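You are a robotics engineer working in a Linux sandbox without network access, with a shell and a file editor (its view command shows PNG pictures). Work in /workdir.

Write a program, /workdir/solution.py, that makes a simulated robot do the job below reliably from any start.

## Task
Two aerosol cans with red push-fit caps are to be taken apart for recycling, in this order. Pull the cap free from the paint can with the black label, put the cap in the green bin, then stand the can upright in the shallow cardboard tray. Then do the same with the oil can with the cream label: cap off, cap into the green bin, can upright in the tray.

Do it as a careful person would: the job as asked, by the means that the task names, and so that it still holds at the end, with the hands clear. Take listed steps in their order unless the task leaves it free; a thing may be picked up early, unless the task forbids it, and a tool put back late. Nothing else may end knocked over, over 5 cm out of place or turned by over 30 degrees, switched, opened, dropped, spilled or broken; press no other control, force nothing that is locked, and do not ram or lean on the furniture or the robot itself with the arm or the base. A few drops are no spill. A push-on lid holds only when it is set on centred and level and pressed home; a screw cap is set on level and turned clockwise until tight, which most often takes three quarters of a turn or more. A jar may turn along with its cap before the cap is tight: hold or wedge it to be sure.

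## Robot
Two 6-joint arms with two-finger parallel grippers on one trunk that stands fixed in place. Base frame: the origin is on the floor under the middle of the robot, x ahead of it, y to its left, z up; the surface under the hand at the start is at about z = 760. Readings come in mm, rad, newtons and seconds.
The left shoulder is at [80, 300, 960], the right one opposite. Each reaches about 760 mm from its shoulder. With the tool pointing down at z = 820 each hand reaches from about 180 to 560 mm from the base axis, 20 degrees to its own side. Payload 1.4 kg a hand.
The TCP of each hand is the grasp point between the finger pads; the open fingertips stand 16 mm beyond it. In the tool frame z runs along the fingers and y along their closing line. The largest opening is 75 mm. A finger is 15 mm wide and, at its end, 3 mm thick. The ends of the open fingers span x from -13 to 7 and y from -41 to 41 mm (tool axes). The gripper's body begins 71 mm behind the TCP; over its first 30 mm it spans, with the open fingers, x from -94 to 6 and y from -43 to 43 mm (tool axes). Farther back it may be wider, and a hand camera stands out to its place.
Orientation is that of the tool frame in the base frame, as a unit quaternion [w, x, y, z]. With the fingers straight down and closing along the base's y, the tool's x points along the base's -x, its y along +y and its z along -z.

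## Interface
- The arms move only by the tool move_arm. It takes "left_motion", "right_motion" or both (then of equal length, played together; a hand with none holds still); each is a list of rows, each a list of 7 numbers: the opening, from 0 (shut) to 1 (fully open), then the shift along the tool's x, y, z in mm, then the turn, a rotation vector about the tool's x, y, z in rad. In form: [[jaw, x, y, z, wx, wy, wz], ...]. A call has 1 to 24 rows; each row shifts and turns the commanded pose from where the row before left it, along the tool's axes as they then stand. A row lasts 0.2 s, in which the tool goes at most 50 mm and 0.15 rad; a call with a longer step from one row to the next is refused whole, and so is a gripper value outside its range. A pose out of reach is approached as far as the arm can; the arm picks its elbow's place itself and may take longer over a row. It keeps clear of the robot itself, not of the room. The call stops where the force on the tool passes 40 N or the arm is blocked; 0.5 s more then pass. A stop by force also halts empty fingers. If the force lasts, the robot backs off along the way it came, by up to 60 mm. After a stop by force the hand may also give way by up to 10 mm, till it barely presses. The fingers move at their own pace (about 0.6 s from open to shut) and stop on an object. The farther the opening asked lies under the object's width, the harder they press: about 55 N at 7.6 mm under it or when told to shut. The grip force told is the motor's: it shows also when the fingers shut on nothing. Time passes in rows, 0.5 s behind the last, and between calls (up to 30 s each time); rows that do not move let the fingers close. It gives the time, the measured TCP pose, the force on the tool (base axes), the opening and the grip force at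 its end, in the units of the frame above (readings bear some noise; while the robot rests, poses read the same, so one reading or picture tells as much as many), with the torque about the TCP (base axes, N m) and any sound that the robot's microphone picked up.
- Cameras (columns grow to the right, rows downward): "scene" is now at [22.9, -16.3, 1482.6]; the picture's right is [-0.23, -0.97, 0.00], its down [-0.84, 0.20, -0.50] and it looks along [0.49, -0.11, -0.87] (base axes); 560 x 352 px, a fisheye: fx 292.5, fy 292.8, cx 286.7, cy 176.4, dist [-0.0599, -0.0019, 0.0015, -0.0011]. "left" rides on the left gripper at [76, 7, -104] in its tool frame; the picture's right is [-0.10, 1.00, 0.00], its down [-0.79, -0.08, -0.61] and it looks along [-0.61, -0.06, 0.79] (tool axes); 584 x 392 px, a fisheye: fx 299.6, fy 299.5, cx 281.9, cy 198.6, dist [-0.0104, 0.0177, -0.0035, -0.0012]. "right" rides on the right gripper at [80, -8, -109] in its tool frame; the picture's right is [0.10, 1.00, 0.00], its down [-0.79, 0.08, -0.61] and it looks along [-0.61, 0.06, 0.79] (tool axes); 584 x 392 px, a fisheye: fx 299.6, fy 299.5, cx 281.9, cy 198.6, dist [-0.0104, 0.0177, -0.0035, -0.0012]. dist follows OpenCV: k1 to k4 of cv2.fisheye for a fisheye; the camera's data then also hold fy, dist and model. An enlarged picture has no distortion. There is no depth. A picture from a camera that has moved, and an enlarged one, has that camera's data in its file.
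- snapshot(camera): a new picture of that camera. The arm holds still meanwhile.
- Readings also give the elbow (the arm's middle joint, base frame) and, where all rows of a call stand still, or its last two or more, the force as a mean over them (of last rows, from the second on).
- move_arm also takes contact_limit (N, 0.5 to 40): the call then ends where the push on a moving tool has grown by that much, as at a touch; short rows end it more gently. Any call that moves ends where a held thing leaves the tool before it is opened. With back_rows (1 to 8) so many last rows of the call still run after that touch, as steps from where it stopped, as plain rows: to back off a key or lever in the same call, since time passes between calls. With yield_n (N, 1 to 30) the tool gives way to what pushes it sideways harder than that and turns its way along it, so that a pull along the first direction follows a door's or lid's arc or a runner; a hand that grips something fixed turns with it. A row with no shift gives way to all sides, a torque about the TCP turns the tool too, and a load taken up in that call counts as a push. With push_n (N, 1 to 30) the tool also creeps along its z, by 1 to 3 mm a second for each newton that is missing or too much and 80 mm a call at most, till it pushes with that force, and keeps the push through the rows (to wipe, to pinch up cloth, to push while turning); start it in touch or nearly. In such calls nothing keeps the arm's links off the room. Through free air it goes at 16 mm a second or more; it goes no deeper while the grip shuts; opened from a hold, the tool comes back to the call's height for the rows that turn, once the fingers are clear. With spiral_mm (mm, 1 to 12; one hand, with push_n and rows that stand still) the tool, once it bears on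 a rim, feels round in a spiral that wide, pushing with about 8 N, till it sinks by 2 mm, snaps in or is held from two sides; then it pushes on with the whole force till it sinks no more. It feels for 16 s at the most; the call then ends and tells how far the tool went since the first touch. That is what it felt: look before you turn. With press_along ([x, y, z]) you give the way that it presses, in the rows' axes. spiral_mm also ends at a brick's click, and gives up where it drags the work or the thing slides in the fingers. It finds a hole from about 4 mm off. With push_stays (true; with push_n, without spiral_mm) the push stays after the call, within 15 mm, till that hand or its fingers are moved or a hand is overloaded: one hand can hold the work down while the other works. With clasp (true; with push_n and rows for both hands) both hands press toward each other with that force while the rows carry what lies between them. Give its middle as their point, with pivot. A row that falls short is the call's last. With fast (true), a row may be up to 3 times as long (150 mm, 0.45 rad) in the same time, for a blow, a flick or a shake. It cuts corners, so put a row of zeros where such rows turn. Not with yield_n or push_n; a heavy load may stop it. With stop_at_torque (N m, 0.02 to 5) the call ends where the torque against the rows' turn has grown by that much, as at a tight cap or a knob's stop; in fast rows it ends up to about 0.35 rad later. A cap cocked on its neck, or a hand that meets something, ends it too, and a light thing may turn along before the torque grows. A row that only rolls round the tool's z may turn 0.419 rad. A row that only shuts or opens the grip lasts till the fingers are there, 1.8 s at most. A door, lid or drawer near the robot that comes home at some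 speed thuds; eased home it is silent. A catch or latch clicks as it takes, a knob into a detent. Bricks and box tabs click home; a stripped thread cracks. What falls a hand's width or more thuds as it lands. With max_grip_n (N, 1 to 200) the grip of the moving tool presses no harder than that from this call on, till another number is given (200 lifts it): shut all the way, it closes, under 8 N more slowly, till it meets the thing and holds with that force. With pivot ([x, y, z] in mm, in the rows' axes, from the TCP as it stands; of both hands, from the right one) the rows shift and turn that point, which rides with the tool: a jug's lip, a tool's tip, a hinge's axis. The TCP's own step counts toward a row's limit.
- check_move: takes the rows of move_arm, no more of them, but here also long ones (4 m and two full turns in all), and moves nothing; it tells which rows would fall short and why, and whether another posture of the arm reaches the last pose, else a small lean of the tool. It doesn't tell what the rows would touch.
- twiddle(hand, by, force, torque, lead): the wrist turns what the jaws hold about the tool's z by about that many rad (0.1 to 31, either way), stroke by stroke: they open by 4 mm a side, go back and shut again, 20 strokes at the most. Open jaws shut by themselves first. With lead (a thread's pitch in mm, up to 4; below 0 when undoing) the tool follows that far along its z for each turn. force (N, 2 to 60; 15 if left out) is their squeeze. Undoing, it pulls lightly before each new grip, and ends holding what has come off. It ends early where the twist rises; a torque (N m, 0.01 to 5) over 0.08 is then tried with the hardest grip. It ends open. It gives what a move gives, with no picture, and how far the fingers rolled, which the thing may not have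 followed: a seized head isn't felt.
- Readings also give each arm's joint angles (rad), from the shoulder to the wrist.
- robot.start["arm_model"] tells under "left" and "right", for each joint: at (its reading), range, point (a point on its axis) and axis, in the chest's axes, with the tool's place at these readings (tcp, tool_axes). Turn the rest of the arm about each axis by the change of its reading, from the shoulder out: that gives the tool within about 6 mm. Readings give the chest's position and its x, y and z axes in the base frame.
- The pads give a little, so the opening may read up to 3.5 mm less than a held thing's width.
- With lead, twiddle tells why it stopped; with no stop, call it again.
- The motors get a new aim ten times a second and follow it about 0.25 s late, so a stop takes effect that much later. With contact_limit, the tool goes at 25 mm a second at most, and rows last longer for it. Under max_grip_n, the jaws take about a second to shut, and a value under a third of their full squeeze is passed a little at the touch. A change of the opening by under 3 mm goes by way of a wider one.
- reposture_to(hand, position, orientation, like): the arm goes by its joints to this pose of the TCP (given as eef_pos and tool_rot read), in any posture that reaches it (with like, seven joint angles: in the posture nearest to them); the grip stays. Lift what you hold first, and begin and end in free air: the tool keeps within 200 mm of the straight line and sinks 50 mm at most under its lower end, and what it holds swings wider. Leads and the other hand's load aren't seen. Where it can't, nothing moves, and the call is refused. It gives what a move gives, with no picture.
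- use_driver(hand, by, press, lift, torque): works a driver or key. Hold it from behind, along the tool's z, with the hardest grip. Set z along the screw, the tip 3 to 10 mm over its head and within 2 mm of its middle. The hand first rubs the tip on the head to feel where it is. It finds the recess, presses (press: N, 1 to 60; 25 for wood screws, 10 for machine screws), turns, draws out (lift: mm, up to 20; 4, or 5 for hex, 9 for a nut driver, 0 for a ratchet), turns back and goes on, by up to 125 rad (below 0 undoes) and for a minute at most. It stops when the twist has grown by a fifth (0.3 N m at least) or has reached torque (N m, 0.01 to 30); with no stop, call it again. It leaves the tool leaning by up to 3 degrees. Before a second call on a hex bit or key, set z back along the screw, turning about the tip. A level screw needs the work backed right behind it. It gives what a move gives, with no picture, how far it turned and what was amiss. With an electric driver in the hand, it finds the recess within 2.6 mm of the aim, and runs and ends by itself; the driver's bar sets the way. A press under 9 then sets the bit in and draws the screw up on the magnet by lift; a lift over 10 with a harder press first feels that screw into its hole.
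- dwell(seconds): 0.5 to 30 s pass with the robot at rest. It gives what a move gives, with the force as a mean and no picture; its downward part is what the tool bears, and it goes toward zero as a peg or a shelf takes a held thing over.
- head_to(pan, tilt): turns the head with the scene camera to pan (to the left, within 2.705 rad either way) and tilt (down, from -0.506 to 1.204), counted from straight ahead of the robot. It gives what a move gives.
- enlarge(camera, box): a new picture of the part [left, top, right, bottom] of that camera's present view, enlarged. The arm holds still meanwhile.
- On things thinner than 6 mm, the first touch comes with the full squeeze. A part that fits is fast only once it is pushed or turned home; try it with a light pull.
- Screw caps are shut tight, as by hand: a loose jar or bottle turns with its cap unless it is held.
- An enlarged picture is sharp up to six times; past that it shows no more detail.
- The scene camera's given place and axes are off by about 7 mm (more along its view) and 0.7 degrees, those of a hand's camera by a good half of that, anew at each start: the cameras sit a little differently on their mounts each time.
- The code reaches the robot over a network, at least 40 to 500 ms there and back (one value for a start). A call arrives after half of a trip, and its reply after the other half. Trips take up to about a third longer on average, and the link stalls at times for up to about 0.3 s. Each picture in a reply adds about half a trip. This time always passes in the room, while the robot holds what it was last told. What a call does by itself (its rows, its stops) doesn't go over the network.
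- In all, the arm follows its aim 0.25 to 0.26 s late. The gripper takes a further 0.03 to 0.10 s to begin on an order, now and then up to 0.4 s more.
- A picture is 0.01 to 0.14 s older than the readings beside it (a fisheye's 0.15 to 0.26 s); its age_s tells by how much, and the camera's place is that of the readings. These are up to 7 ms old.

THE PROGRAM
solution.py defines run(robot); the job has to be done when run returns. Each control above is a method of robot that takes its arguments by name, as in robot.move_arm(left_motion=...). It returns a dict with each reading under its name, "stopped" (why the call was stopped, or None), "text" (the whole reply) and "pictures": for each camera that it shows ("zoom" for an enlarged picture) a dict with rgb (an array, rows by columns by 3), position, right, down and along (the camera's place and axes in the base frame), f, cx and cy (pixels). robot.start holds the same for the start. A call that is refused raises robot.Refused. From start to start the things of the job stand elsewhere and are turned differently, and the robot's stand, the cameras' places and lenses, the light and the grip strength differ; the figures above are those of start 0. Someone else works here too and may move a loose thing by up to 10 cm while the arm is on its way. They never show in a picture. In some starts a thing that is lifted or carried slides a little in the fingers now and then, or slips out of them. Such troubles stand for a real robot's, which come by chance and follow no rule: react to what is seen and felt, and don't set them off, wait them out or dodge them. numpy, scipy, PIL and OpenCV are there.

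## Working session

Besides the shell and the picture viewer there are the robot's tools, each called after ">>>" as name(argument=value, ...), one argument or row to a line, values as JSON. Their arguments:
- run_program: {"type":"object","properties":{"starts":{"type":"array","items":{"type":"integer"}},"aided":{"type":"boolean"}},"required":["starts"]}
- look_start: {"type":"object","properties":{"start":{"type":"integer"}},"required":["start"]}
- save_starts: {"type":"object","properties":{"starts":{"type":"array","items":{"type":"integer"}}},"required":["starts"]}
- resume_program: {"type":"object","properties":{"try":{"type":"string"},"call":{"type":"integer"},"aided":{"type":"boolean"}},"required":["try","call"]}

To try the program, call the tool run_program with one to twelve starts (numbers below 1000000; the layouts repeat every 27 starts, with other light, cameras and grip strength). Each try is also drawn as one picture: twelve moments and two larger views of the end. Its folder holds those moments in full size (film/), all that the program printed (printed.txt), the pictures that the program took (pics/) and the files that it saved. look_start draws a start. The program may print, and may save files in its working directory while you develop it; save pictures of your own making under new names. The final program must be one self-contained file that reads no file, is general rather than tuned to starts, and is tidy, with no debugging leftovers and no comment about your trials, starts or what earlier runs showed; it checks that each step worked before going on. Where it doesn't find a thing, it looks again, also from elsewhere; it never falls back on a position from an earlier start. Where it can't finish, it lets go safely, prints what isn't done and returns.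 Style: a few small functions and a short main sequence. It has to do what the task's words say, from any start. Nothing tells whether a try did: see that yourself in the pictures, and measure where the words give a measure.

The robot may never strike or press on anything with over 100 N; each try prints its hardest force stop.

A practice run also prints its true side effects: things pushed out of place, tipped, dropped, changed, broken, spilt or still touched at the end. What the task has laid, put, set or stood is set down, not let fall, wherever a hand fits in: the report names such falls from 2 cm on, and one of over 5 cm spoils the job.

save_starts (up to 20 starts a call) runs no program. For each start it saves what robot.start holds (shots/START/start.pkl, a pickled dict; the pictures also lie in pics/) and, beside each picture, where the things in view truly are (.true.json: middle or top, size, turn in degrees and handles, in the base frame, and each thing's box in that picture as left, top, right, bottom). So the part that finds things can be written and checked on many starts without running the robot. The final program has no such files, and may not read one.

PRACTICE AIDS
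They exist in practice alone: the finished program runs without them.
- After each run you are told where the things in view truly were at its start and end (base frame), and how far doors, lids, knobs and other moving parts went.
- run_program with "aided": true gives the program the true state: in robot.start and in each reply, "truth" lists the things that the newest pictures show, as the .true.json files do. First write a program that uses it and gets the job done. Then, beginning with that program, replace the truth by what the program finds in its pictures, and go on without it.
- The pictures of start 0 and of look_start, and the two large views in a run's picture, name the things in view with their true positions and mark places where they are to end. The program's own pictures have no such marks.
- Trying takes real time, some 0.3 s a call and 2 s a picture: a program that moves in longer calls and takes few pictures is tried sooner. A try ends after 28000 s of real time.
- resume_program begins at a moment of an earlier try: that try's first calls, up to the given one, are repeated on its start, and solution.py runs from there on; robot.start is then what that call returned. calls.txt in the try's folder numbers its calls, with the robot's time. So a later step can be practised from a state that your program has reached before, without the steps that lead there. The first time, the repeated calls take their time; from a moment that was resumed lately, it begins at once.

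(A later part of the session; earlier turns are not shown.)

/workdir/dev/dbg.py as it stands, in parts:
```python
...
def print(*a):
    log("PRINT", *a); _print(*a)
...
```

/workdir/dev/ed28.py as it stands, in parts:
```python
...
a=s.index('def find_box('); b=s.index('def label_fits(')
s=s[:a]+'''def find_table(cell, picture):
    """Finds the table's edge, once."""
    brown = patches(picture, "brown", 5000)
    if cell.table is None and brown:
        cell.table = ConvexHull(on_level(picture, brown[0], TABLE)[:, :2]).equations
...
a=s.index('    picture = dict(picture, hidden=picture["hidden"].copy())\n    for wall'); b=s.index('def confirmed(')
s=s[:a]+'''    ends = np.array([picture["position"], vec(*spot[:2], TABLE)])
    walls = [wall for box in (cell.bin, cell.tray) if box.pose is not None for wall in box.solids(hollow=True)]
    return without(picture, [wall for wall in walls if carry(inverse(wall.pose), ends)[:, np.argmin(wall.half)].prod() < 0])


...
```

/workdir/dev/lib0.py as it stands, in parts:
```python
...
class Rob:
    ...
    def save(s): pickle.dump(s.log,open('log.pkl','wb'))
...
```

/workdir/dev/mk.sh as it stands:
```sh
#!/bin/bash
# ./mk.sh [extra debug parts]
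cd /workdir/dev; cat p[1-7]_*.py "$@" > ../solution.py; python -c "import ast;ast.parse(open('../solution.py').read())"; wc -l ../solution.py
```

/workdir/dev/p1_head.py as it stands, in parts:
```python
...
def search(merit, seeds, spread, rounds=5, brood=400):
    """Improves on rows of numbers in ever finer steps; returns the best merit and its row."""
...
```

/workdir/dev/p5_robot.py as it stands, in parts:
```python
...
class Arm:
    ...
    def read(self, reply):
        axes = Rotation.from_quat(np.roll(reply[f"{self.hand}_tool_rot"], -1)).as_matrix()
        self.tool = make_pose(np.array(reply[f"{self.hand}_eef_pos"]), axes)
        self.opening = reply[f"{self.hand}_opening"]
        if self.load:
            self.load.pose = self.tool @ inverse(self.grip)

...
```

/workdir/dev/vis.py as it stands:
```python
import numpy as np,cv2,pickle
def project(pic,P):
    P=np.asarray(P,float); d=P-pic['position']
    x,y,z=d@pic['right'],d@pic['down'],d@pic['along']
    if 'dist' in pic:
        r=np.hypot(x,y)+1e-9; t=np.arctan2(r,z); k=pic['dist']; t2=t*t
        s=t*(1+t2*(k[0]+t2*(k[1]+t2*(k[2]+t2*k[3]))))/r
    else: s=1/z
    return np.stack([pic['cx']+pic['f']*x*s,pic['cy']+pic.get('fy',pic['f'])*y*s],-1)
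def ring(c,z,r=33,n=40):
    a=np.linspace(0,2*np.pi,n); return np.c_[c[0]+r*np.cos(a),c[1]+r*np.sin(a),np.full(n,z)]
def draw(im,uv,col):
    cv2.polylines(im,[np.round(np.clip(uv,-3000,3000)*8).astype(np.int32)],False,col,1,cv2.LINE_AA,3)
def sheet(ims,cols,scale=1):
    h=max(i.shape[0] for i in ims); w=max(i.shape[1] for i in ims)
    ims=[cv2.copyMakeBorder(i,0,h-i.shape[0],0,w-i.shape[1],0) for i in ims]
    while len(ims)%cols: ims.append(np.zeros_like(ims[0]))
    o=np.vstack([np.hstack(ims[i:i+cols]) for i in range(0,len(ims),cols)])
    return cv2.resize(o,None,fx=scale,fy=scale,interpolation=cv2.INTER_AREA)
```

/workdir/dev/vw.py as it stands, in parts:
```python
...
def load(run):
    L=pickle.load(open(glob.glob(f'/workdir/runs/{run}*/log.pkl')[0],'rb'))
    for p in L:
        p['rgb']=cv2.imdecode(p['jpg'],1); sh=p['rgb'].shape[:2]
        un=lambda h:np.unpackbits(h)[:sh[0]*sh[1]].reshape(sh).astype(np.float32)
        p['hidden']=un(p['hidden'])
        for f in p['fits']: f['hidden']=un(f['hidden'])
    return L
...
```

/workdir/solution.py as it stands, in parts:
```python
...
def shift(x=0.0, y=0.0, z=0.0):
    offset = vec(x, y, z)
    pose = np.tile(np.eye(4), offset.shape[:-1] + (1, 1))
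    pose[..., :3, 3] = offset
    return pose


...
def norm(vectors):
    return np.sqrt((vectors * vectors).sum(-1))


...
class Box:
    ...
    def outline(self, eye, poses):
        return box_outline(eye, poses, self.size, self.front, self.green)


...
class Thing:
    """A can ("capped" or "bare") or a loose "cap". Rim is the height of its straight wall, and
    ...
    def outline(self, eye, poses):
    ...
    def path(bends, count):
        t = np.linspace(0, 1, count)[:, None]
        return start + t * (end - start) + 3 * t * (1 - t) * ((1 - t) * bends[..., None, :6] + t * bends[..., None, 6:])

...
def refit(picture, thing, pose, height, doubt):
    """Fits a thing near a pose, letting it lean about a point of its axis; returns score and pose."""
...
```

View /workdir/runs/044_start3265/film.png

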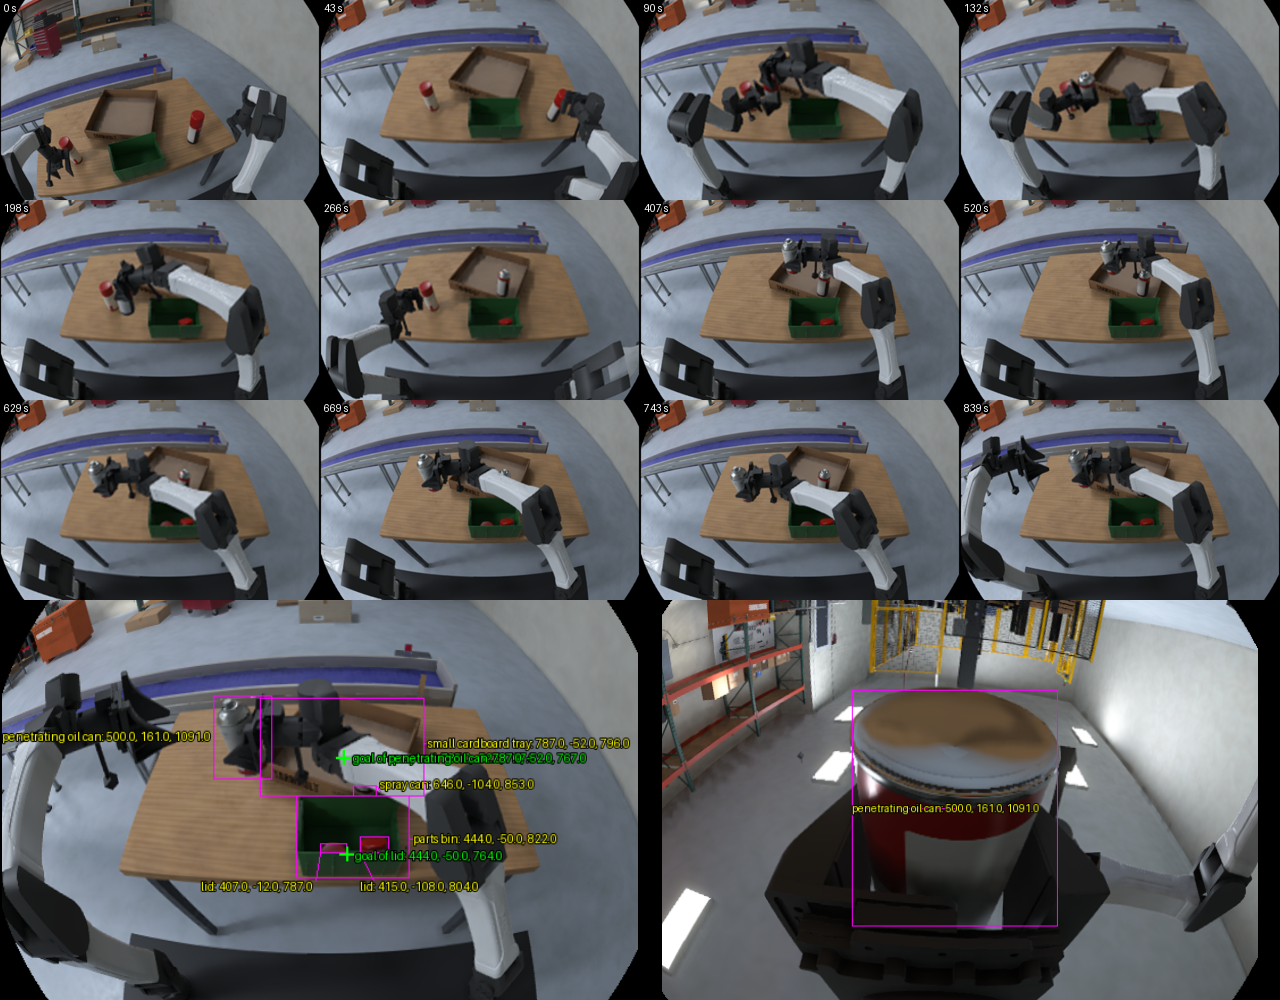

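```bash
cd /workdir/runs/044_start3265; ls; ls pics | head -150 | tr '\n' ' '; echo; cat calls.txt | cut -c1-110 | sed -n 150,200p
```

```text
calls.txt
film
film.png
pics
printed.txt
solution.py
000_left.json 000_left.png 000_right.json 000_right.png 000_scene.json 000_scene.png 011_scene.json 011_scene.png 012_zoom.json 012_zoom.png 014_zoom.json 014_zoom.png 017_right.json 017_right.png 021_right.json 021_right.png 033_left.json 033_left.png 036_left.json 036_left.png 049_right.json 049_right.png 069_right.json 069_right.png 077_right.json 077_right.png 080_right.json 080_right.png 095_scene.json 095_scene.png 119_scene.json 119_scene.png 120_zoom.json 120_zoom.png 121_zoom.json 121_zoom.png 124_left.json 124_left.png 126_left.json 126_left.png 136_right.json 136_right.png 138_right.json 138_right.png 148_left.json 148_left.png 165_left.json 165_left.png 172_left.json 172_left.png 181_scene.json 181_scene.png 182_zoom.json 182_zoom.png 186_left.json 186_left.png 195_scene.json 195_scene.png 196_zoom.json 196_zoom.png 200_left.json 200_left.png 209_scene.json 209_scene.png 210_zoom.json 210_zoom.png 214_left.json 214_left.png 223_scene.json 223_scene.png 224_zoom.json 224_zoom.png 228_left.json 228_left.png 237_scene.json 237_scene.png 238_zoom.json 238_zoom.png 242_left.json 242_left.png 251_scene.json 251_scene.png 252_zoom.json 252_zoom.png 256_left.json 256_left.png 265_scene.json 265_scene.png 266_zoom.json 266_zoom.png 270_left.json 270_left.png 279_scene.json 279_scene.png 283_left.json 283_left.png 292_scene.json 292_scene.png 293_zoom.json 293_zoom.png 297_left.json 297_left.png 305_scene.json 305_scene.png 306_zoom.json 306_zoom.png 310_left.json 310_left.png 317_left.json 317_left.png 323_left.json 323_left.png 330_left.json 330_left.png 
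150 419.8 s move_arm
151 424.3 s move_arm
152 424.7 s snapshot
153 428.1 s dwell
154 429.8 s move_arm
155 431.5 s move_arm
156 436.6 s move_arm
157 441.0 s move_arm
158 442.4 s head_to
159 443.8 s dwell
160 444.2 s snapshot
161 446.1 s enlarge
162 451.9 s move_arm
163 457.1 s move_arm
164 461.6 s move_arm
165 462.0 s snapshot
166 465.4 s dwell
167 467.1 s move_arm
168 469.0 s move_arm
169 474.1 s move_arm
170 478.5 s move_arm
171 479.9 s head_to
172 481.3 s dwell
173 481.7 s snapshot
174 483.7 s enlarge
175 489.7 s move_arm
176 495.1 s move_arm
177 499.5 s move_arm
178 499.9 s snapshot
179 503.3 s dwell
180 505.0 s move_arm
181 507.0 s move_arm
182 512.2 s move_arm
183 516.7 s move_arm
184 518.1 s head_to
185 519.5 s dwell
186 519.9 s snapshot
187 521.9 s enlarge
188 529.1 s move_arm
189 534.1 s move_arm
190 538.4 s move_arm
191 538.8 s snapshot
192 542.1 s dwell
193 543.7 s move_arm
194 545.5 s move_arm
195 550.5 s move_arm
196 554.8 s move_arm
197 556.2 s head_to
198 557.6 s dwell
199 558.0 s snapshot
200 559.9 s enlarge
```

```bash
cd /workdir/runs/044_start3265/pics; python -c "
from PIL import Image
names=['172_left','186_left','200_left','256_left','297_left','330_left']
im=Image.new('RGB',(584*3,392*2))
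for i,n in enumerate(names): im.paste(Image.open(n+'.png'),(584*(i%3),392*(i//3)))
im.save('/workdir/pics/a.png')
"; cat 172_left.json; cat /workdir/dev/vz.py
```

```text
{"position": [458.4, 259.0, 1097.1], "right": [0.8212, 0.5572, 0.123], "down": [-0.3114, 0.2569, 0.9149], "along": [0.4782, -0.7896, 0.3845], "f": 299.6, "cx": 281.9, "cy": 198.6, "fy": 299.5, "dist": [-0.0104, 0.0177, -0.0035, -0.0012], "model": "fisheye", "age_s": 0.219}import sys,cv2,numpy as np
from vw import *
ims=[]
for a in sys.argv[1:]:
    run,idx=a.split(':'); L=load(run)
    ims+=[draw(L[int(i)],i,2) for i in idx.split(',')]
cv2.imwrite('/workdir/pics/a.png',sheet(ims,2,.85))
```

View /workdir/pics/a.png

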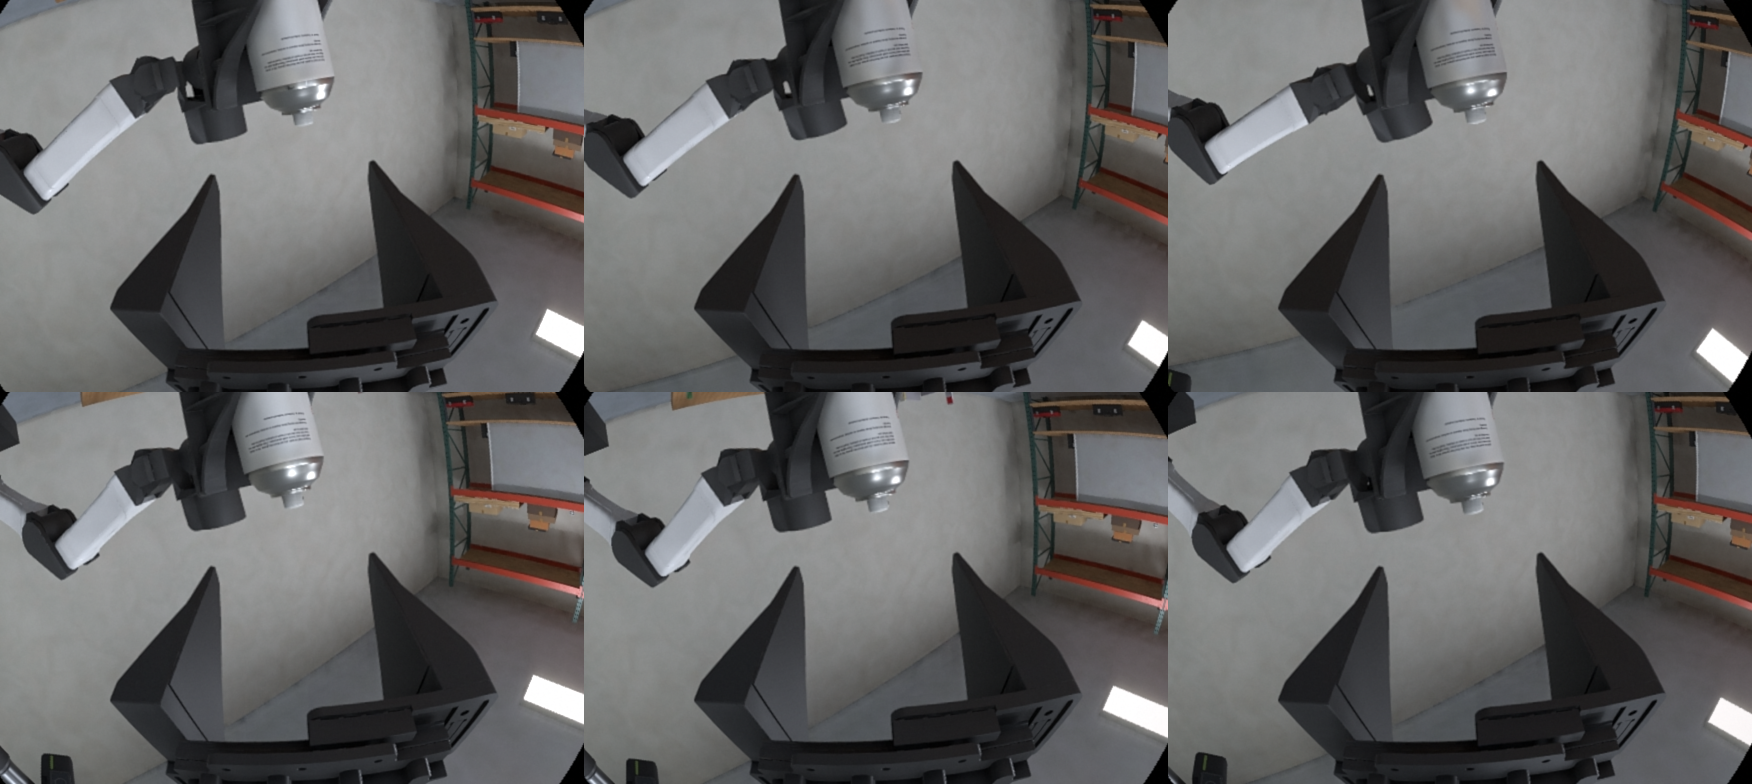

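```bash
cd /workdir/dev; cat vw.py; cat t_sight.py | head -60; ls /workdir/runs/044_start3265/film; cat /workdir/runs/044_start3265/pics/330_left.json
```

```text
import sys,glob,pickle,numpy as np,cv2
from vis import sheet
def load(run):
    L=pickle.load(open(glob.glob(f'/workdir/runs/{run}*/log.pkl')[0],'rb'))
    for p in L:
        p['rgb']=cv2.imdecode(p['jpg'],1); sh=p['rgb'].shape[:2]
        un=lambda h:np.unpackbits(h)[:sh[0]*sh[1]].reshape(sh).astype(np.float32)
        p['hidden']=un(p['hidden'])
        for f in p['fits']: f['hidden']=un(f['hidden'])
    return L
def draw(p,i,S=1):
    im=cv2.resize((255*(p['rgb'][:,:,::-1]/255.)**.75).astype(np.uint8),None,fx=S,fy=S); best={}
    for f in p['fits']:
        if f['score']>best.get(f['name'],{'score':-9})['score']: best[f['name']]=f
    for k,f in enumerate(best.values()):
        col=[(0,255,0),(255,255,0),(0,255,255),(255,0,255),(255,128,0),(0,128,255)][k%6]
        for uv in f['uv']: cv2.circle(im,tuple(np.round(((np.clip(uv,-99,999)+.5)*S-.5)*4).astype(int)),4,col,-1,cv2.LINE_AA,2)
        cv2.putText(im,f"{i} {f['name']} {f['score']:.2f}",(5,15+15*k),0,.45,col)
    return im
if __name__=='__main__':
    ims=[]
    for a in sys.argv[1:]:
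        run,idx=a.split(':'); L=load(run)
        ims+=[draw(L[i],i) for i in (range(len(L)) if not idx else eval(f'np.r_[{idx.replace("-",":")}]')) if i<len(L)]
    cv2.imwrite('/workdir/pics/a.png',sheet(ims,3 if len(ims)<10 else 4,1 if len(ims)<10 else .8))
import sys; sys.path.insert(0,'/workdir')
from vw import *
import solution as S
L=load('026_start541')
for i in (25,26,30,31):
    p=L[i]; f=[f for f in p['fits'] if 'oil' in f['name']][0]
    pic=dict(p); pic['hidden']=f['hidden'].astype(np.float32) if f['hidden'].ndim==2 else np.unpackbits(f['hidden'])[:p['rgb'].shape[0]*p['rgb'].shape[1]].reshape(p['rgb'].shape[:2]).astype(np.float32)
    th=S.Thing("oil can","bare",130,162,False)
    for d in (4,10,16,22):
        out=[]
        for k in range(3):
            s,pose=S.refit(pic,th,f['start'],108,d); out.append((round(float(s),2),(S.inverse(p['tools']['right'])@pose@S.shift(z=108))[:3,3].round(0).tolist()))
        print(i,d,out)
00_0s.png
01_43s.png
02_90s.png
03_132s.png
04_198s.png
05_266s.png
06_407s.png
07_520s.png
08_629s.png
09_669s.png
10_743s.png
11_839s.png
{"position": [378.6, 370.1, 1120.1], "right": [0.8547, 0.5078, 0.1081], "down": [-0.2864, 0.2876, 0.914], "along": [0.433, -0.8121, 0.3912], "f": 299.6, "cx": 281.9, "cy": 198.6, "fy": 299.5, "dist": [-0.0104, 0.0177, -0.0035, -0.0012], "model": "fisheye", "age_s": 0.223}
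```

```bash
cd /workdir/dev; cat > t_s2.py <<'EOF'
import sys,json; sys.path.insert(0,'/workdir')
import numpy as np, cv2
from PIL import Image
import solution as S
from vis import sheet
def pic(n):
    d='/workdir/runs/044_start3265/pics/'+n
    p=json.load(open(d+'.json')); p={k:(np.array(v) if isinstance(v,list) else v) for k,v in p.items()}
    p['rgb']=np.array(Image.open(d+'.png').convert('RGB')); p['hidden']=np.zeros(p['rgb'].shape[:2],np.float32); return p
th=S.Thing("oil can","bare",130,162,False)
ims=[]
for n in ['172_left','186_left','256_left','330_left']:
    p=pic(n)
    # rough start: top of can along the pixel ray
    ax=np.stack([p['right'],p['down'],p['along']])
    px={'172_left':(296,85),'186_left':(296,85),'256_left':(287,75),'330_left':(297,80)}[n]
    x,y=(px[0]-p['cx'])/p['f'],(px[1]-p['cy'])/p['f']; a=np.hypot(x,y); ray=np.array([x*np.sin(a)/a,y*np.sin(a)/a,np.cos(a)])@ax
    best=[]
    for d in (235,250,265):
        rimp=p['position']+d*ray
        pose=S.shift(*rimp)@S.shift(z=-130)
        s,seen=S.refit(p,th,pose,110,16); best.append((s,seen))
    s,seen=max(best,key=lambda f:f[0])
    print(n,[round(float(b[0]),2) for b in best],(seen@S.shift(z=81))[:3,3].round(),seen[:3,2].round(2),'dist',np.linalg.norm((seen@S.shift(z=110))[:3,3]-p['position']).round())
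    o=th.outline(p['position'],seen[None]); uv=S.project(p,o[0])[0][abs(o[2][0]).sum(-1)>0]
    im=cv2.resize(p['rgb'][:200,150:450,::-1],None,fx=3,fy=3)
    for q in uv: cv2.circle(im,tuple(np.round((q-[150,0]+.5)*3-.5).astype(int)),2,(0,255,0),-1)
    ims.append(im)
cv2.imwrite('/workdir/pics/a.png',sheet(ims,2,.8))
EOF
python t_s2.py
```

```text
172_left [0.32, 0.32, 0.32] [ 609.   48. 1054.] [0.01 0.14 0.99] dist 257.0
186_left [0.32, 0.32, 0.32] [ 615.   54. 1041.] [0.04 0.19 0.98] dist 249.0
256_left [0.35, 0.35, 0.35] [ 463.  227. 1061.] [0.04 0.11 0.99] dist 251.0
330_left [0.34, 0.34, 0.34] [ 511.  157. 1074.] [0.05 0.14 0.99] dist 248.0
```

View /workdir/pics/a.png

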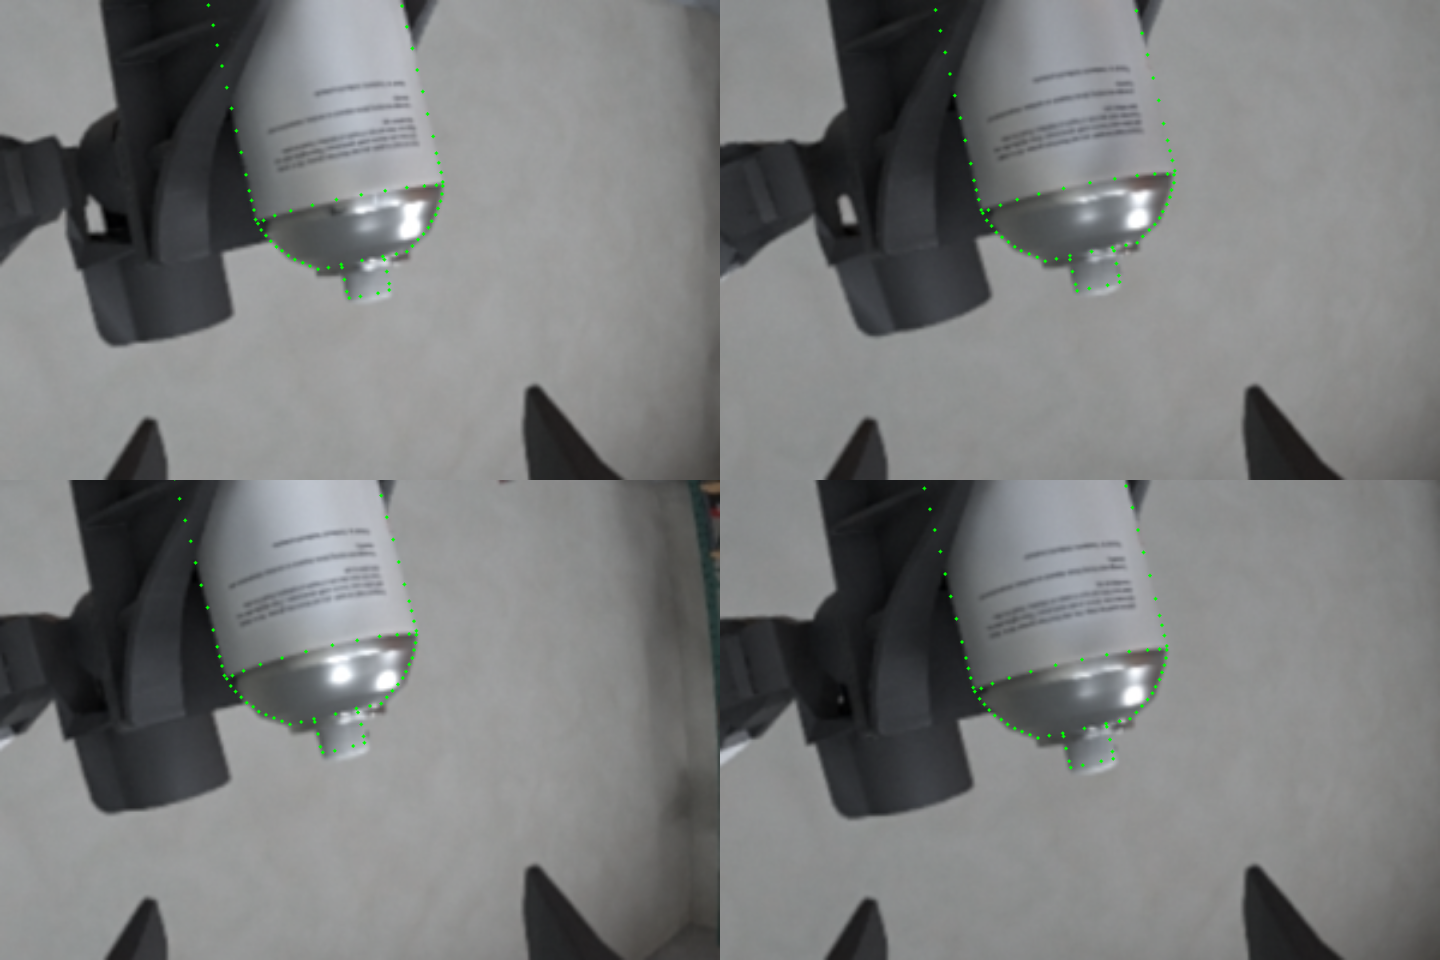

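```bash
cd /workdir/runs/044_start3265/pics; python -c "
from PIL import Image
names=['124_left','126_left','136_right','138_right','148_left','165_left']
im=Image.new('RGB',(584*3,392*2))
for i,n in enumerate(names): im.paste(Image.open(n+'.png'),(584*(i%3),392*(i//3)))
im.save('/workdir/pics/a.png')
"; sed -n 105,152p ../calls.txt | tr '\n' ';'; for n in 136_right 138_right 148_left 165_left 172_left; do cut -c1-140 $n.json; echo; done
```

```text
105 292.4 s move_arm;106 297.4 s move_arm;107 297.7 s snapshot;108 302.1 s move_arm;109 302.6 s snapshot;110 305.4 s move_arm;111 307.5 s move_arm;112 309.5 s move_arm;113 312.0 s move_arm;114 314.1 s move_arm;115 319.9 s move_arm;116 324.0 s move_arm;117 330.2 s move_arm;118 330.6 s snapshot;119 333.3 s move_arm;120 335.8 s move_arm;121 338.1 s move_arm;122 340.3 s move_arm;123 342.7 s move_arm;124 344.5 s move_arm;125 346.2 s move_arm;126 347.9 s move_arm;127 349.6 s move_arm;128 351.4 s move_arm;129 353.1 s move_arm;130 354.9 s move_arm;131 356.2 s move_arm;132 360.9 s move_arm;133 361.3 s snapshot;134 368.1 s move_arm;135 372.3 s move_arm;136 377.8 s move_arm;137 382.8 s move_arm;138 387.1 s move_arm;139 387.5 s snapshot;140 390.9 s dwell;141 392.6 s move_arm;142 394.3 s move_arm;143 399.3 s move_arm;144 403.6 s move_arm;145 404.9 s head_to;146 406.3 s dwell;147 406.7 s snapshot;148 408.7 s enlarge;149 414.6 s move_arm;150 419.8 s move_arm;151 424.3 s move_arm;152 424.7 s snapshot;{"position": [366.6, 38.4, 954.7], "right": [-0.8924, 0.4405, -0.0975], "down": [-0.3398, -0.5141, 0.7875], "along": [0.2968, 0.736, 0.6084]

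{"position": [405.8, 128.9, 978.6], "right": [-0.879, 0.4423, -0.1785], "down": [-0.4399, -0.607, 0.6619], "along": [0.1844, 0.6603, 0.7281]

{"position": [312.2, 10.8, 1019.4], "right": [0.1497, 0.987, 0.059], "down": [0.4856, -0.1253, 0.8651], "along": [0.8612, -0.1009, -0.4981],

{"position": [315.6, 5.7, 1007.4], "right": [0.146, 0.9863, 0.0762], "down": [0.4991, -0.1399, 0.8552], "along": [0.8542, -0.0868, -0.5127],

{"position": [458.4, 259.0, 1097.1], "right": [0.8212, 0.5572, 0.123], "down": [-0.3114, 0.2569, 0.9149], "along": [0.4782, -0.7896, 0.3845]
```

View /workdir/pics/a.png

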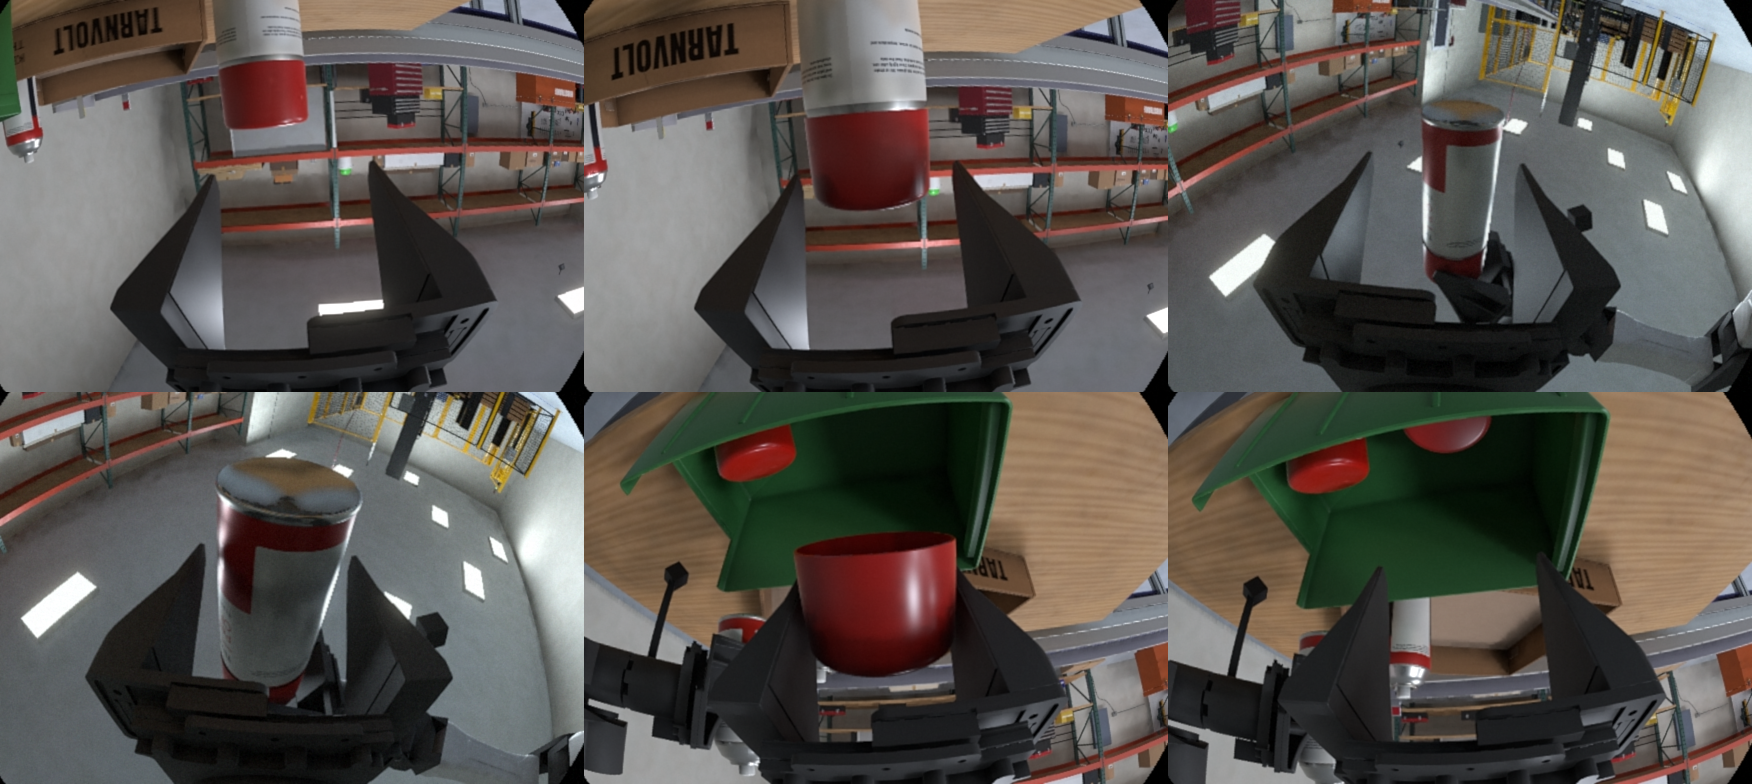

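```bash
cd /workdir/dev; cp ../solution.py clean44.py; ./mk.sh dbg.py; cat sm.py
```

```text
1602 ../solution.py
import sys,re,glob
for f in sorted(glob.glob(f'/workdir/runs/{sys.argv[1]}*/out.txt')):
    out=f.split('/')[-2]+':'
    for l in open(f):
        m=re.search(r'fit (\d+) (\w+) (.*?)/?(\w*) (-?\d\.\d\d) ',l)
        if m and m[2]!='scene' and 'fingers' not in l:
            tag=m[1]+m[2][0]+(m[4][:1] or m[3][-3:]); 
            if f' {tag}=' in out:
                i=out.rindex(f' {tag}=')+len(tag)+2; out=out[:i]+max(out[i:i+2],m[5][2:] if m[5][0]=='0' else '99')+out[i+2:]
            else: out+=f" {tag}={m[5][2:] if m[5][0]=='0' else '99'}"
        elif 'PRINT' in l: out+=' !'+l.split('PRINT')[1].strip()[:28]
        elif 'TEXT' in l and 'pop' not in l: out+=' T:'+l.split('TEXT')[1].strip()[:40]
        elif 'TEXT' in l: out+=' pop'
        elif ' mv ' in l and ' 1 [' in l and float(l.split('op')[1])<74: out+=f" g{l.split('op')[1].strip()}"
    print(out[:int(sys.argv[2]) if len(sys.argv)>2 else 700])
```

>>> run_program(
  starts=[3265],
  aided=true,
)

```text
start 3265: the program ran to its end; ended at 488 s after 186 calls; force stops 0; side effects: none; picture: runs/045_start3265/film.png
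truly, at the start (base frame, mm): spray can middle [480.0, -367.0, 849.0], turned -45.0 degrees; lid middle [480.0, -367.0, 933.0], turned -45.0 degrees; bin green top [443.0, -50.0, 764.0], turned 0.0 degrees; small cardboard tray middle [787.0, -52.0, 796.0], turned -24.0 degrees; penetrating oil can middle [556.0, 281.0, 841.0], turned 95.0 degrees; lid middle [556.0, 281.0, 913.0], turned 95.0 degrees; parts bin middle [443.0, -50.0, 822.0], turned 0.0 degrees
truly, at the end (base frame, mm): spray can middle [647.0, -101.0, 853.0], turned 5.0 degrees; lid middle [445.0, -98.0, 797.0], turned -67.0 degrees; bin green top [443.0, -50.0, 764.0], turned 0.0 degrees; small cardboard tray middle [787.0, -52.0, 796.0], turned -25.0 degrees; penetrating oil can middle [725.0, 115.0, 845.0], turned 123.0 degrees; lid middle [407.0, -12.0, 787.0], turned 86.0 degrees
Both caps are in the bin and both cans stand in the tray.
```

```bash
cd /workdir/dev; python sm.py 045; awk '$1>285' ../runs/045_start3265/out.txt | cut -c1-150 | grep -v "fit.*scene" | head -70; echo; grep -h -A6 "hand_over" ../runs/0{31,41}*/out.txt | grep -c fit
```

```text
045_start3265: 1zc=79 2zc=83 3rc=83 4rc=77 g63.6 5lc=60 6lc=57 g64.8 pop 7rbin=99 9rb=51 10rb=57 g63.3 13zb=62 14zc=84 15lc=97 16lc=80 g63.3 17rc=50 18rc=52 g64.4 pop 19lbin=89 21lb=35 22lb=35 g64.8 25zb=62 26zb=44 !Both caps are in the bin and
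 286.1    mv l 10 [570.6 278.7 948.4] off [13.6 -0.3 32.7] [-0.3 -5.5  0.2] F [-1.  0. -6.] op 63.3
 286.1   WEIGH [5.5 6. ]
 292.8    mv l 18 [ 397.9  242.2 1104.9] off [ 4.1 -3.8 21. ] [-0.7 -4.5 -1.5] F [ 0. -0. -6.] op 63.3
 292.8 grasp right oil can [405. 243. 982.]p-0 [ 4.  0. 29.]p-0
 298.4    mv r 20 [ 360.4 -323.3 1034.4] off [-0.5  1.5 -1.8] [-0.1 -0.   0.3] F [-0.  0.  2.] op 75.1
 303.3    mv r 20 [344.4 153.  981.3] off [0.6 3.9 0.1] [ 0.4 -0.5 -0. ] F [-2. -3.  1.] op 75.1
 303.3   fit 17 right oil can/capped 0.50 [-0.4  8.4 30.4 -2.5 -2.2]
 303.3   fit 17 right oil can/capped 0.50 [ 0.6  8.3 31.  -2.5 -2.4]
 307.7    mv r 11 [ 373.1  214.6 1014.4] off [-1.1  1.6 -4.1] [-0.4 -0.1 -0. ] F [-2. -4.  1.] op 75.1
 307.7   fit 18 right oil can/capped 0.52 [ 1.7  1.  -1.3 -0.4  0.4]
 307.7   fit 18 right oil can/capped 0.52 [ 1.9  1.  -1.3 -0.4  0.6]
 311.1    mv r 6 [ 384.9  232.7 1009.6] off [-1.1  2.  -3.9] [-0.7  0.2 -0.1] F [-2. -5.  1.] op 75.1
 313.2    mv r 6 [ 397.3  252.3 1011. ] off [-1.   0.8 -4.2] [-0.5  0.1  0. ] F [-3. -5.  1.] op 75.1
 315.1    mv r 1 [ 397.3  252.4 1010.5] off [-1.   0.7 -3.7] [-0.4  0.1  0.1] F [-2. -4.  1.] op 64.4
 315.1 pull_cap oil can oil can's cap
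 317.4    mv l 7 [ 405.5  244.7 1160.1] off [ 0.4 -0.4  4. ] [-0.  -0.2 -0.1] F [-1. -2. -3.] op 63.3
 317.4    TEXT ['heard: pop']
 319.5    mv l 6 [ 387.6  244.9 1190. ] off [0.1 1.1 0.9] [-0.1  0.1  0. ] F [-2. -2. -4.] op 63.3
 319.5 put_in_bin left [425.  -8. 798.]p69
 325.5    mv r 16 [ 538.9   52.1 1049.7] off [-1.  -0.1 40.8] [ 3.6 -4.9  0.1] F [ 4.  3. -4.] op 64.4
 329.6    mv r 16 [ 590.2 -149.6  941.2] off [ 4.2 -0.7 22.3] [ 0.4 -5.2  0.2] F [-4. -0. -1.] op 64.4
 336.2    mv l 23 [425.1  -7.3 947.2] off [-0.  -0.6 -3.9] [0.3 0.3 0.3] F [-4.  6. -3.] op 63.3
 336.2   fit 19 left green bin/ 0.89 [ 4.9 -2.7  2.6  0.1  2.5  1.5]
 336.2   fit 19 left green bin/ 0.53 [ 4.8 26.8  1.2  0.3  2.7  0.4]
 339.2    mv l 4 [428.6 -10.5 945.1] off [ 1.3 -0.8 -3.2] [0.3 0.2 0.3] F [-4.  6. -3.] op 63.3
 339.2 set_down left [430. -11. 801.]p69
 341.5    mv l 7 [430.8 -11.5 916.6] off [ 0.4 -0.  -4.7] [0.4 0.2 0.2] F [ 0. -1.  1.] op 63.3
 343.8    mv l 7 [430.5 -11.4 887.1] off [-0.2  0.7 -5.2] [0.2 0.2 0.1] F [ 0. -1.  1.] op 63.3
 346.1    mv l 7 [431.3 -11.6 857.3] off [-1.6  1.6 -5.4] [ 0.5  0.5 -0.2] F [-2.  2.  1.] op 63.3
 348.4    mv l 7 [430.  -10.7 826. ] off [-1.7  1.6 -4.1] [ 0.4  0.3 -0.1] F [-4.  3.  1.] op 63.3
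 350.3    mv l 5 [430.3 -11.7 818.3] off [-2.1  2.7 -6.6] [0.5 0.6 0.2] F [-0.  1.  2.] op 63.3
 352.0    mv l 4 [429.8 -10.9 811.2] off [-2.   2.9 -6.5] [0.4 0.6 0.2] F [-0.  0.  1.] op 63.3
 353.8    mv l 4 [430.5 -11.3 805.4] off [-2.5  3.5 -7.7] [0.4 0.6 0.2] F [-1. -0.  2.] op 63.3
 355.5    mv l 4 [428.9 -10.  795.6] off [-1.5  2.8 -4.9] [0.2 0.5 0.1] F [ 0. -0.  1.] op 63.3
 357.2    mv l 4 [428.9 -10.  792.4] off [-0.5  2.1 -8.7] [-0.   0.3 -0. ] F [-3.  3.  2.] op 63.3
 358.9    mv l 4 [429.3 -10.  792.1] off [  0.1   1.4 -15.4] [-0.3  0.1 -0.1] F [-2.  0.  6.] op 63.3
 360.5    mv l 4 [429.2 -10.2 792.7] off [ 0.1  0.2 -3.6] [-0.   0.1  0.1] F [-3.  2.  1.] op 63.3
 361.8    mv l 1 [429.7 -10.5 792.8] off [-0.4  0.5 -3.7] [0.1 0.1 0.1] F [-2.  1.  1.] op 75.1
 366.6    mv l 19 [429.7 -10.5 934.6] off [-0.2  0.3  7.5] [-0.5 -0.6  0. ] F [-1.  1. -2.] op 75.1
 366.6 hand_over right
 373.9    mv l 16 [ 352.4  350.4 1030.9] off [-3.4  1.2  1.4] [-0.1  0.5 -0. ] F [3. 0. 0.] op 75.1
 378.0    mv l 16 [  65.4  591.5 1084. ] off [0.7 3.4 2.2] [ 0.6 -0.1 -0.1] F [ 2. -2. -1.] op 75.1
 384.6    mv r 22 [ 515.4  142.7 1074.7] off [-0.2  1.8 24.4] [ 2.6 -4.3  0.4] F [-5. -3. -4.] op 64.4
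 384.6 grasp left oil can [ 515.  139. 1155.]p12 [  4.   0. 109.]p15
 390.1    mv l 18 [ 301.7  458.7 1108.4] off [1.  0.1 2.2] [ 0.2 -0.3 -0.7] F [-1. -1. -3.] op 75.1
 394.6    mv l 18 [ 462.6  228.3 1175.4] off [ 1.4 -0.5  1.8] [-0.2 -0.6 -0.7] F [-4. -1. -3.] op 75.1
 394.6   fit 21 left oil can/bare 0.33 [ 20.6  12.5 -29.5  -3.    4.7]
 394.6   fit 21 left oil can/bare 0.35 [ 20.5  11.9 -32.1  -3.7   1.8]
 399.3    mv l 13 [ 514.   164.1 1137.2] off [ 2.9 -0.8 -0.8] [-0.2  0.1  0.1] F [-5. -1. -2.] op 75.1
 399.3   fit 22 left oil can/bare 0.35 [ 0.  -0.2  7.7 -0.1  1.3]
 399.3   fit 22 left oil can/bare 0.35 [ 0.1 -0.1  7.6 -0.1  1.3]
 403.1    mv l 6 [ 527.2  144.  1137.9] off [ 2.2 -0.4 -1.6] [-0.1  0.7  0. ] F [-4.  1. -2.] op 75.1
 405.2    mv l 6 [ 535.5  126.2 1128.8] off [ 3.4 -0.8  0.9] [-0.1 -0.   0. ] F [-4.  1. -1.] op 75.1
 407.0    mv l 1 [ 536.2  125.6 1129.1] off [ 2.7 -0.2  0.6] [-0.1 -0.   0.4] F [-4.  2.  0.] op 64.8
 408.9    mv l 5 [ 536.8  125.6 1130.5] off [ 3.  -0.4 26.9] [-0.6 -5.4 -0.1] F [-1.  0. -2.] op 64.8
 410.9    mv r 5 [ 517.3  142.4 1074.6] off [-1.7  1.   0.1] [ 0.2 -0.2  0.2] F [-7. -4. -2.] op 64.4
 413.4    mv r 1 [ 517.8  142.1 1074.9] off [-2.2  1.3 -0.2] [ 0.2 -0.1  0.3] F [-1.  0.  1.] op 75.1
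 416.1    mv r 9 [ 511.1   42.  1072.3] off [-3.9 -3.2  6.5] [ 0.3 -1.4  0.1] F [4. 4. 0.] op 75.1
 421.8    mv r 20 [ 385.2 -388.9 1090.2] off [-4.2  0.2 -2.6] [ 0.4  0.6 -0.6] F [ 2. -0.  2.] op 75.1
 426.8    mv r 20 [  69.1 -594.7 1085.2] off [-3.  -0.2  1. ] [ 0.2  0.1 -0.5] F [ 1.  2. -2.] op 75.1
 432.3    mv l 16 [725.2 113.9 992.9] off [ 8.6 -4.7 37.6] [-2.1 -6.1 -0. ] F [-8.  2. -3.] op 64.8
 435.2 stand left [726. 111. 876.]p15
 435.2 set_down left [726. 111. 876.]p15
 438.6    mv l 7 [727.8 112.  972.1] off [ 6.9 -4.9 28.4] [-1.8 -4.9  0. ] F [ 1.  1. -1.] op 64.8
 440.9    mv l 7 [726.6 110.8 943.6] off [ 6.6 -4.3 26.9] [-1.8 -5.   0.1] F [ 0.  1. -0.] op 64.8
 443.3    mv l 7 [725.7 110.9 914.5] off [ 7.1 -3.7 26. ] [-1.8 -4.9  0.2] F [ 0.  0. -1.] op 64.8
 445.4    mv l 6 [725.1 111.7 890.3] off [ 8.3 -4.  26.7] [-1.9 -4.9  0.2] F [ 0.  1. -0.] op 64.8
 447.1    mv l 4 [724.7 111.1 879.6] off [ 9.8 -3.6 30.4] [-1.8 -5.4  0.2] F [-3.  1. -2.] op 64.8
 448.8    mv l 4 [725.6 110.9 872.4] off [10.5 -3.1 30.6] [-1.8 -5.7  0.1] F [-3.  0. -1.] op 64.8
 450.4    mv l 4 [727.  110.2 867.6] off [ 9.7 -1.8 28.4] [-1.5 -5.2  0.1] F [-4.  1.  0.] op 64.8

7grep: ../runs/031*/out.txt: No such file or directory
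```

```bash
cd /workdir/dev; cat > t_s3.py <<'EOF'
import glob,re,numpy as np
rows={'capped':[],'bare':[]}
for f in sorted(glob.glob('/workdir/runs/0[2-4]*/out.txt')):
    L=open(f).read().split('\n')
    for i,l in enumerate(L):
        m=re.search(r'grasp (\w+) (.*?) \[(.*?)\]p(-?\d+) \[(.*?)\]',l)
        if not m: continue
        z=float(m[3].split()[2]); g=float(m[5].split()[2])
        if z-g<785: continue
        fits=[]
        for k in L[i+1:i+9]:
            n=re.search(r'fit (\d+) (left|right) .*can/(\w+) (-?\d\.\d\d) \[(.*)\]',k)
            if n and (not fits or fits[0][0]==n[1]): fits.append((n[1],n[3],float(n[4]),np.array(n[5].replace('-',' -').split(),float)))
        if fits:
            b=max(fits,key=lambda x:x[2]); rows[b[1]].append((f.split('/')[-2],b[0],b[2],b[3]))
for k,v in rows.items():
    a=np.array([r[3] for r in v]); s=np.array([r[2] for r in v])
    print(k,len(v),'mean',a.mean(0).round(1),'sd',a.std(0).round(1),'max',abs(a).max(0).round(0),'score pct',np.percentile(s,[0,2,5,10,50]).round(2))
    for r in sorted(v,key=lambda r:-np.linalg.norm(r[3][:3]))[:6]: print('   ',r)
    for r in sorted(v,key=lambda r:r[2])[:5]: print('  low ',r)
import pickle; pickle.dump(rows,open('held.pkl','wb'))
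EOF
python t_s3.py
```

```text
capped 135 mean [12.5  0.6  6.8  0.2 -3. ] sd [11.8 13.7 13.2  3.7  3.4] max [56. 42. 38. 10. 12.] score pct [0.33 0.41 0.43 0.45 0.55]
    ('022_start7', '10', 0.57, array([56.3, 42.4,  3. ,  9.1, -9.9]))
    ('041_start5413', '17', 0.54, array([ 33.9,   8.1,  38.1,  -5. , -10. ]))
    ('025_start1', '5', 0.42, array([47.3, 18.3, -7.4, -2.5, -9.7]))
    ('022_start13', '17', 0.58, array([28.4,  6.9, 38.3, -4.1, -9.5]))
    ('028_start1091', '17', 0.45, array([38.7, 25. ,  0.2,  5.9, -8.7]))
    ('021_start12', '17', 0.49, array([ 30.3,   8.5,  26.9,   6.1, -11.6]))
  low  ('029_start1088', '9', 0.33, array([ -1.2, -11.3,  17.3,  -3.5,   2.8]))
  low  ('025_start18', '9', 0.38, array([ 2.4, -5.4, 27.4,  1.1, -0.4]))
  low  ('041_start5411', '17', 0.4, array([ 14. ,  16.6, -12.6,   4.7,   0.2]))
  low  ('022_start15', '18', 0.42, array([17.8,  4.8,  2.9,  1. , -1.9]))
  low  ('025_start1', '5', 0.42, array([47.3, 18.3, -7.4, -2.5, -9.7]))
bare 133 mean [13.   0.9 -7.1  0.3 -1.9] sd [ 7.4  9.4 11.8  3.6  4.3] max [32. 35. 36. 10. 29.] score pct [0.33 0.34 0.34 0.36 0.52]
    ('041_start5413', '21', 0.35, array([ 25.1,   0.9, -33.5, -10.4,  -7.3]))
    ('021_start9', '9', 0.62, array([ 26.9,  -7. , -31.2,   7. ,  -1.5]))
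    ('024_start25', '23', 0.54, array([ 9.6, 35.3, 18.1, -1. , -6. ]))
    ('022_start9', '9', 0.62, array([ 25.9,  -9. , -29.8,   6. ,   1.2]))
    ('026_start565', '9', 0.56, array([18.8, 30.7, 17.6, -4.8,  0.1]))
    ('045_start3265', '21', 0.35, array([ 20.5,  11.9, -32.1,  -3.7,   1.8]))
  low  ('021_start2', '22', 0.33, array([ 11.1,  -1.6, -15.8,  -4.5,   1.4]))
  low  ('026_start566', '22', 0.33, array([  5.4, -10.2,   2.6,  -2.8,   1.4]))
  low  ('021_start24', '21', 0.34, array([ 10.5,  -0.2, -19.6,   3. ,  -2.5]))
  low  ('021_start5', '22', 0.34, array([ 13.5,   8.9, -22.4,  -3.4,  -2.4]))
  low  ('022_start13', '21', 0.34, array([ 15.8,   2. , -35.5,  -8.5,  -6.3]))
```

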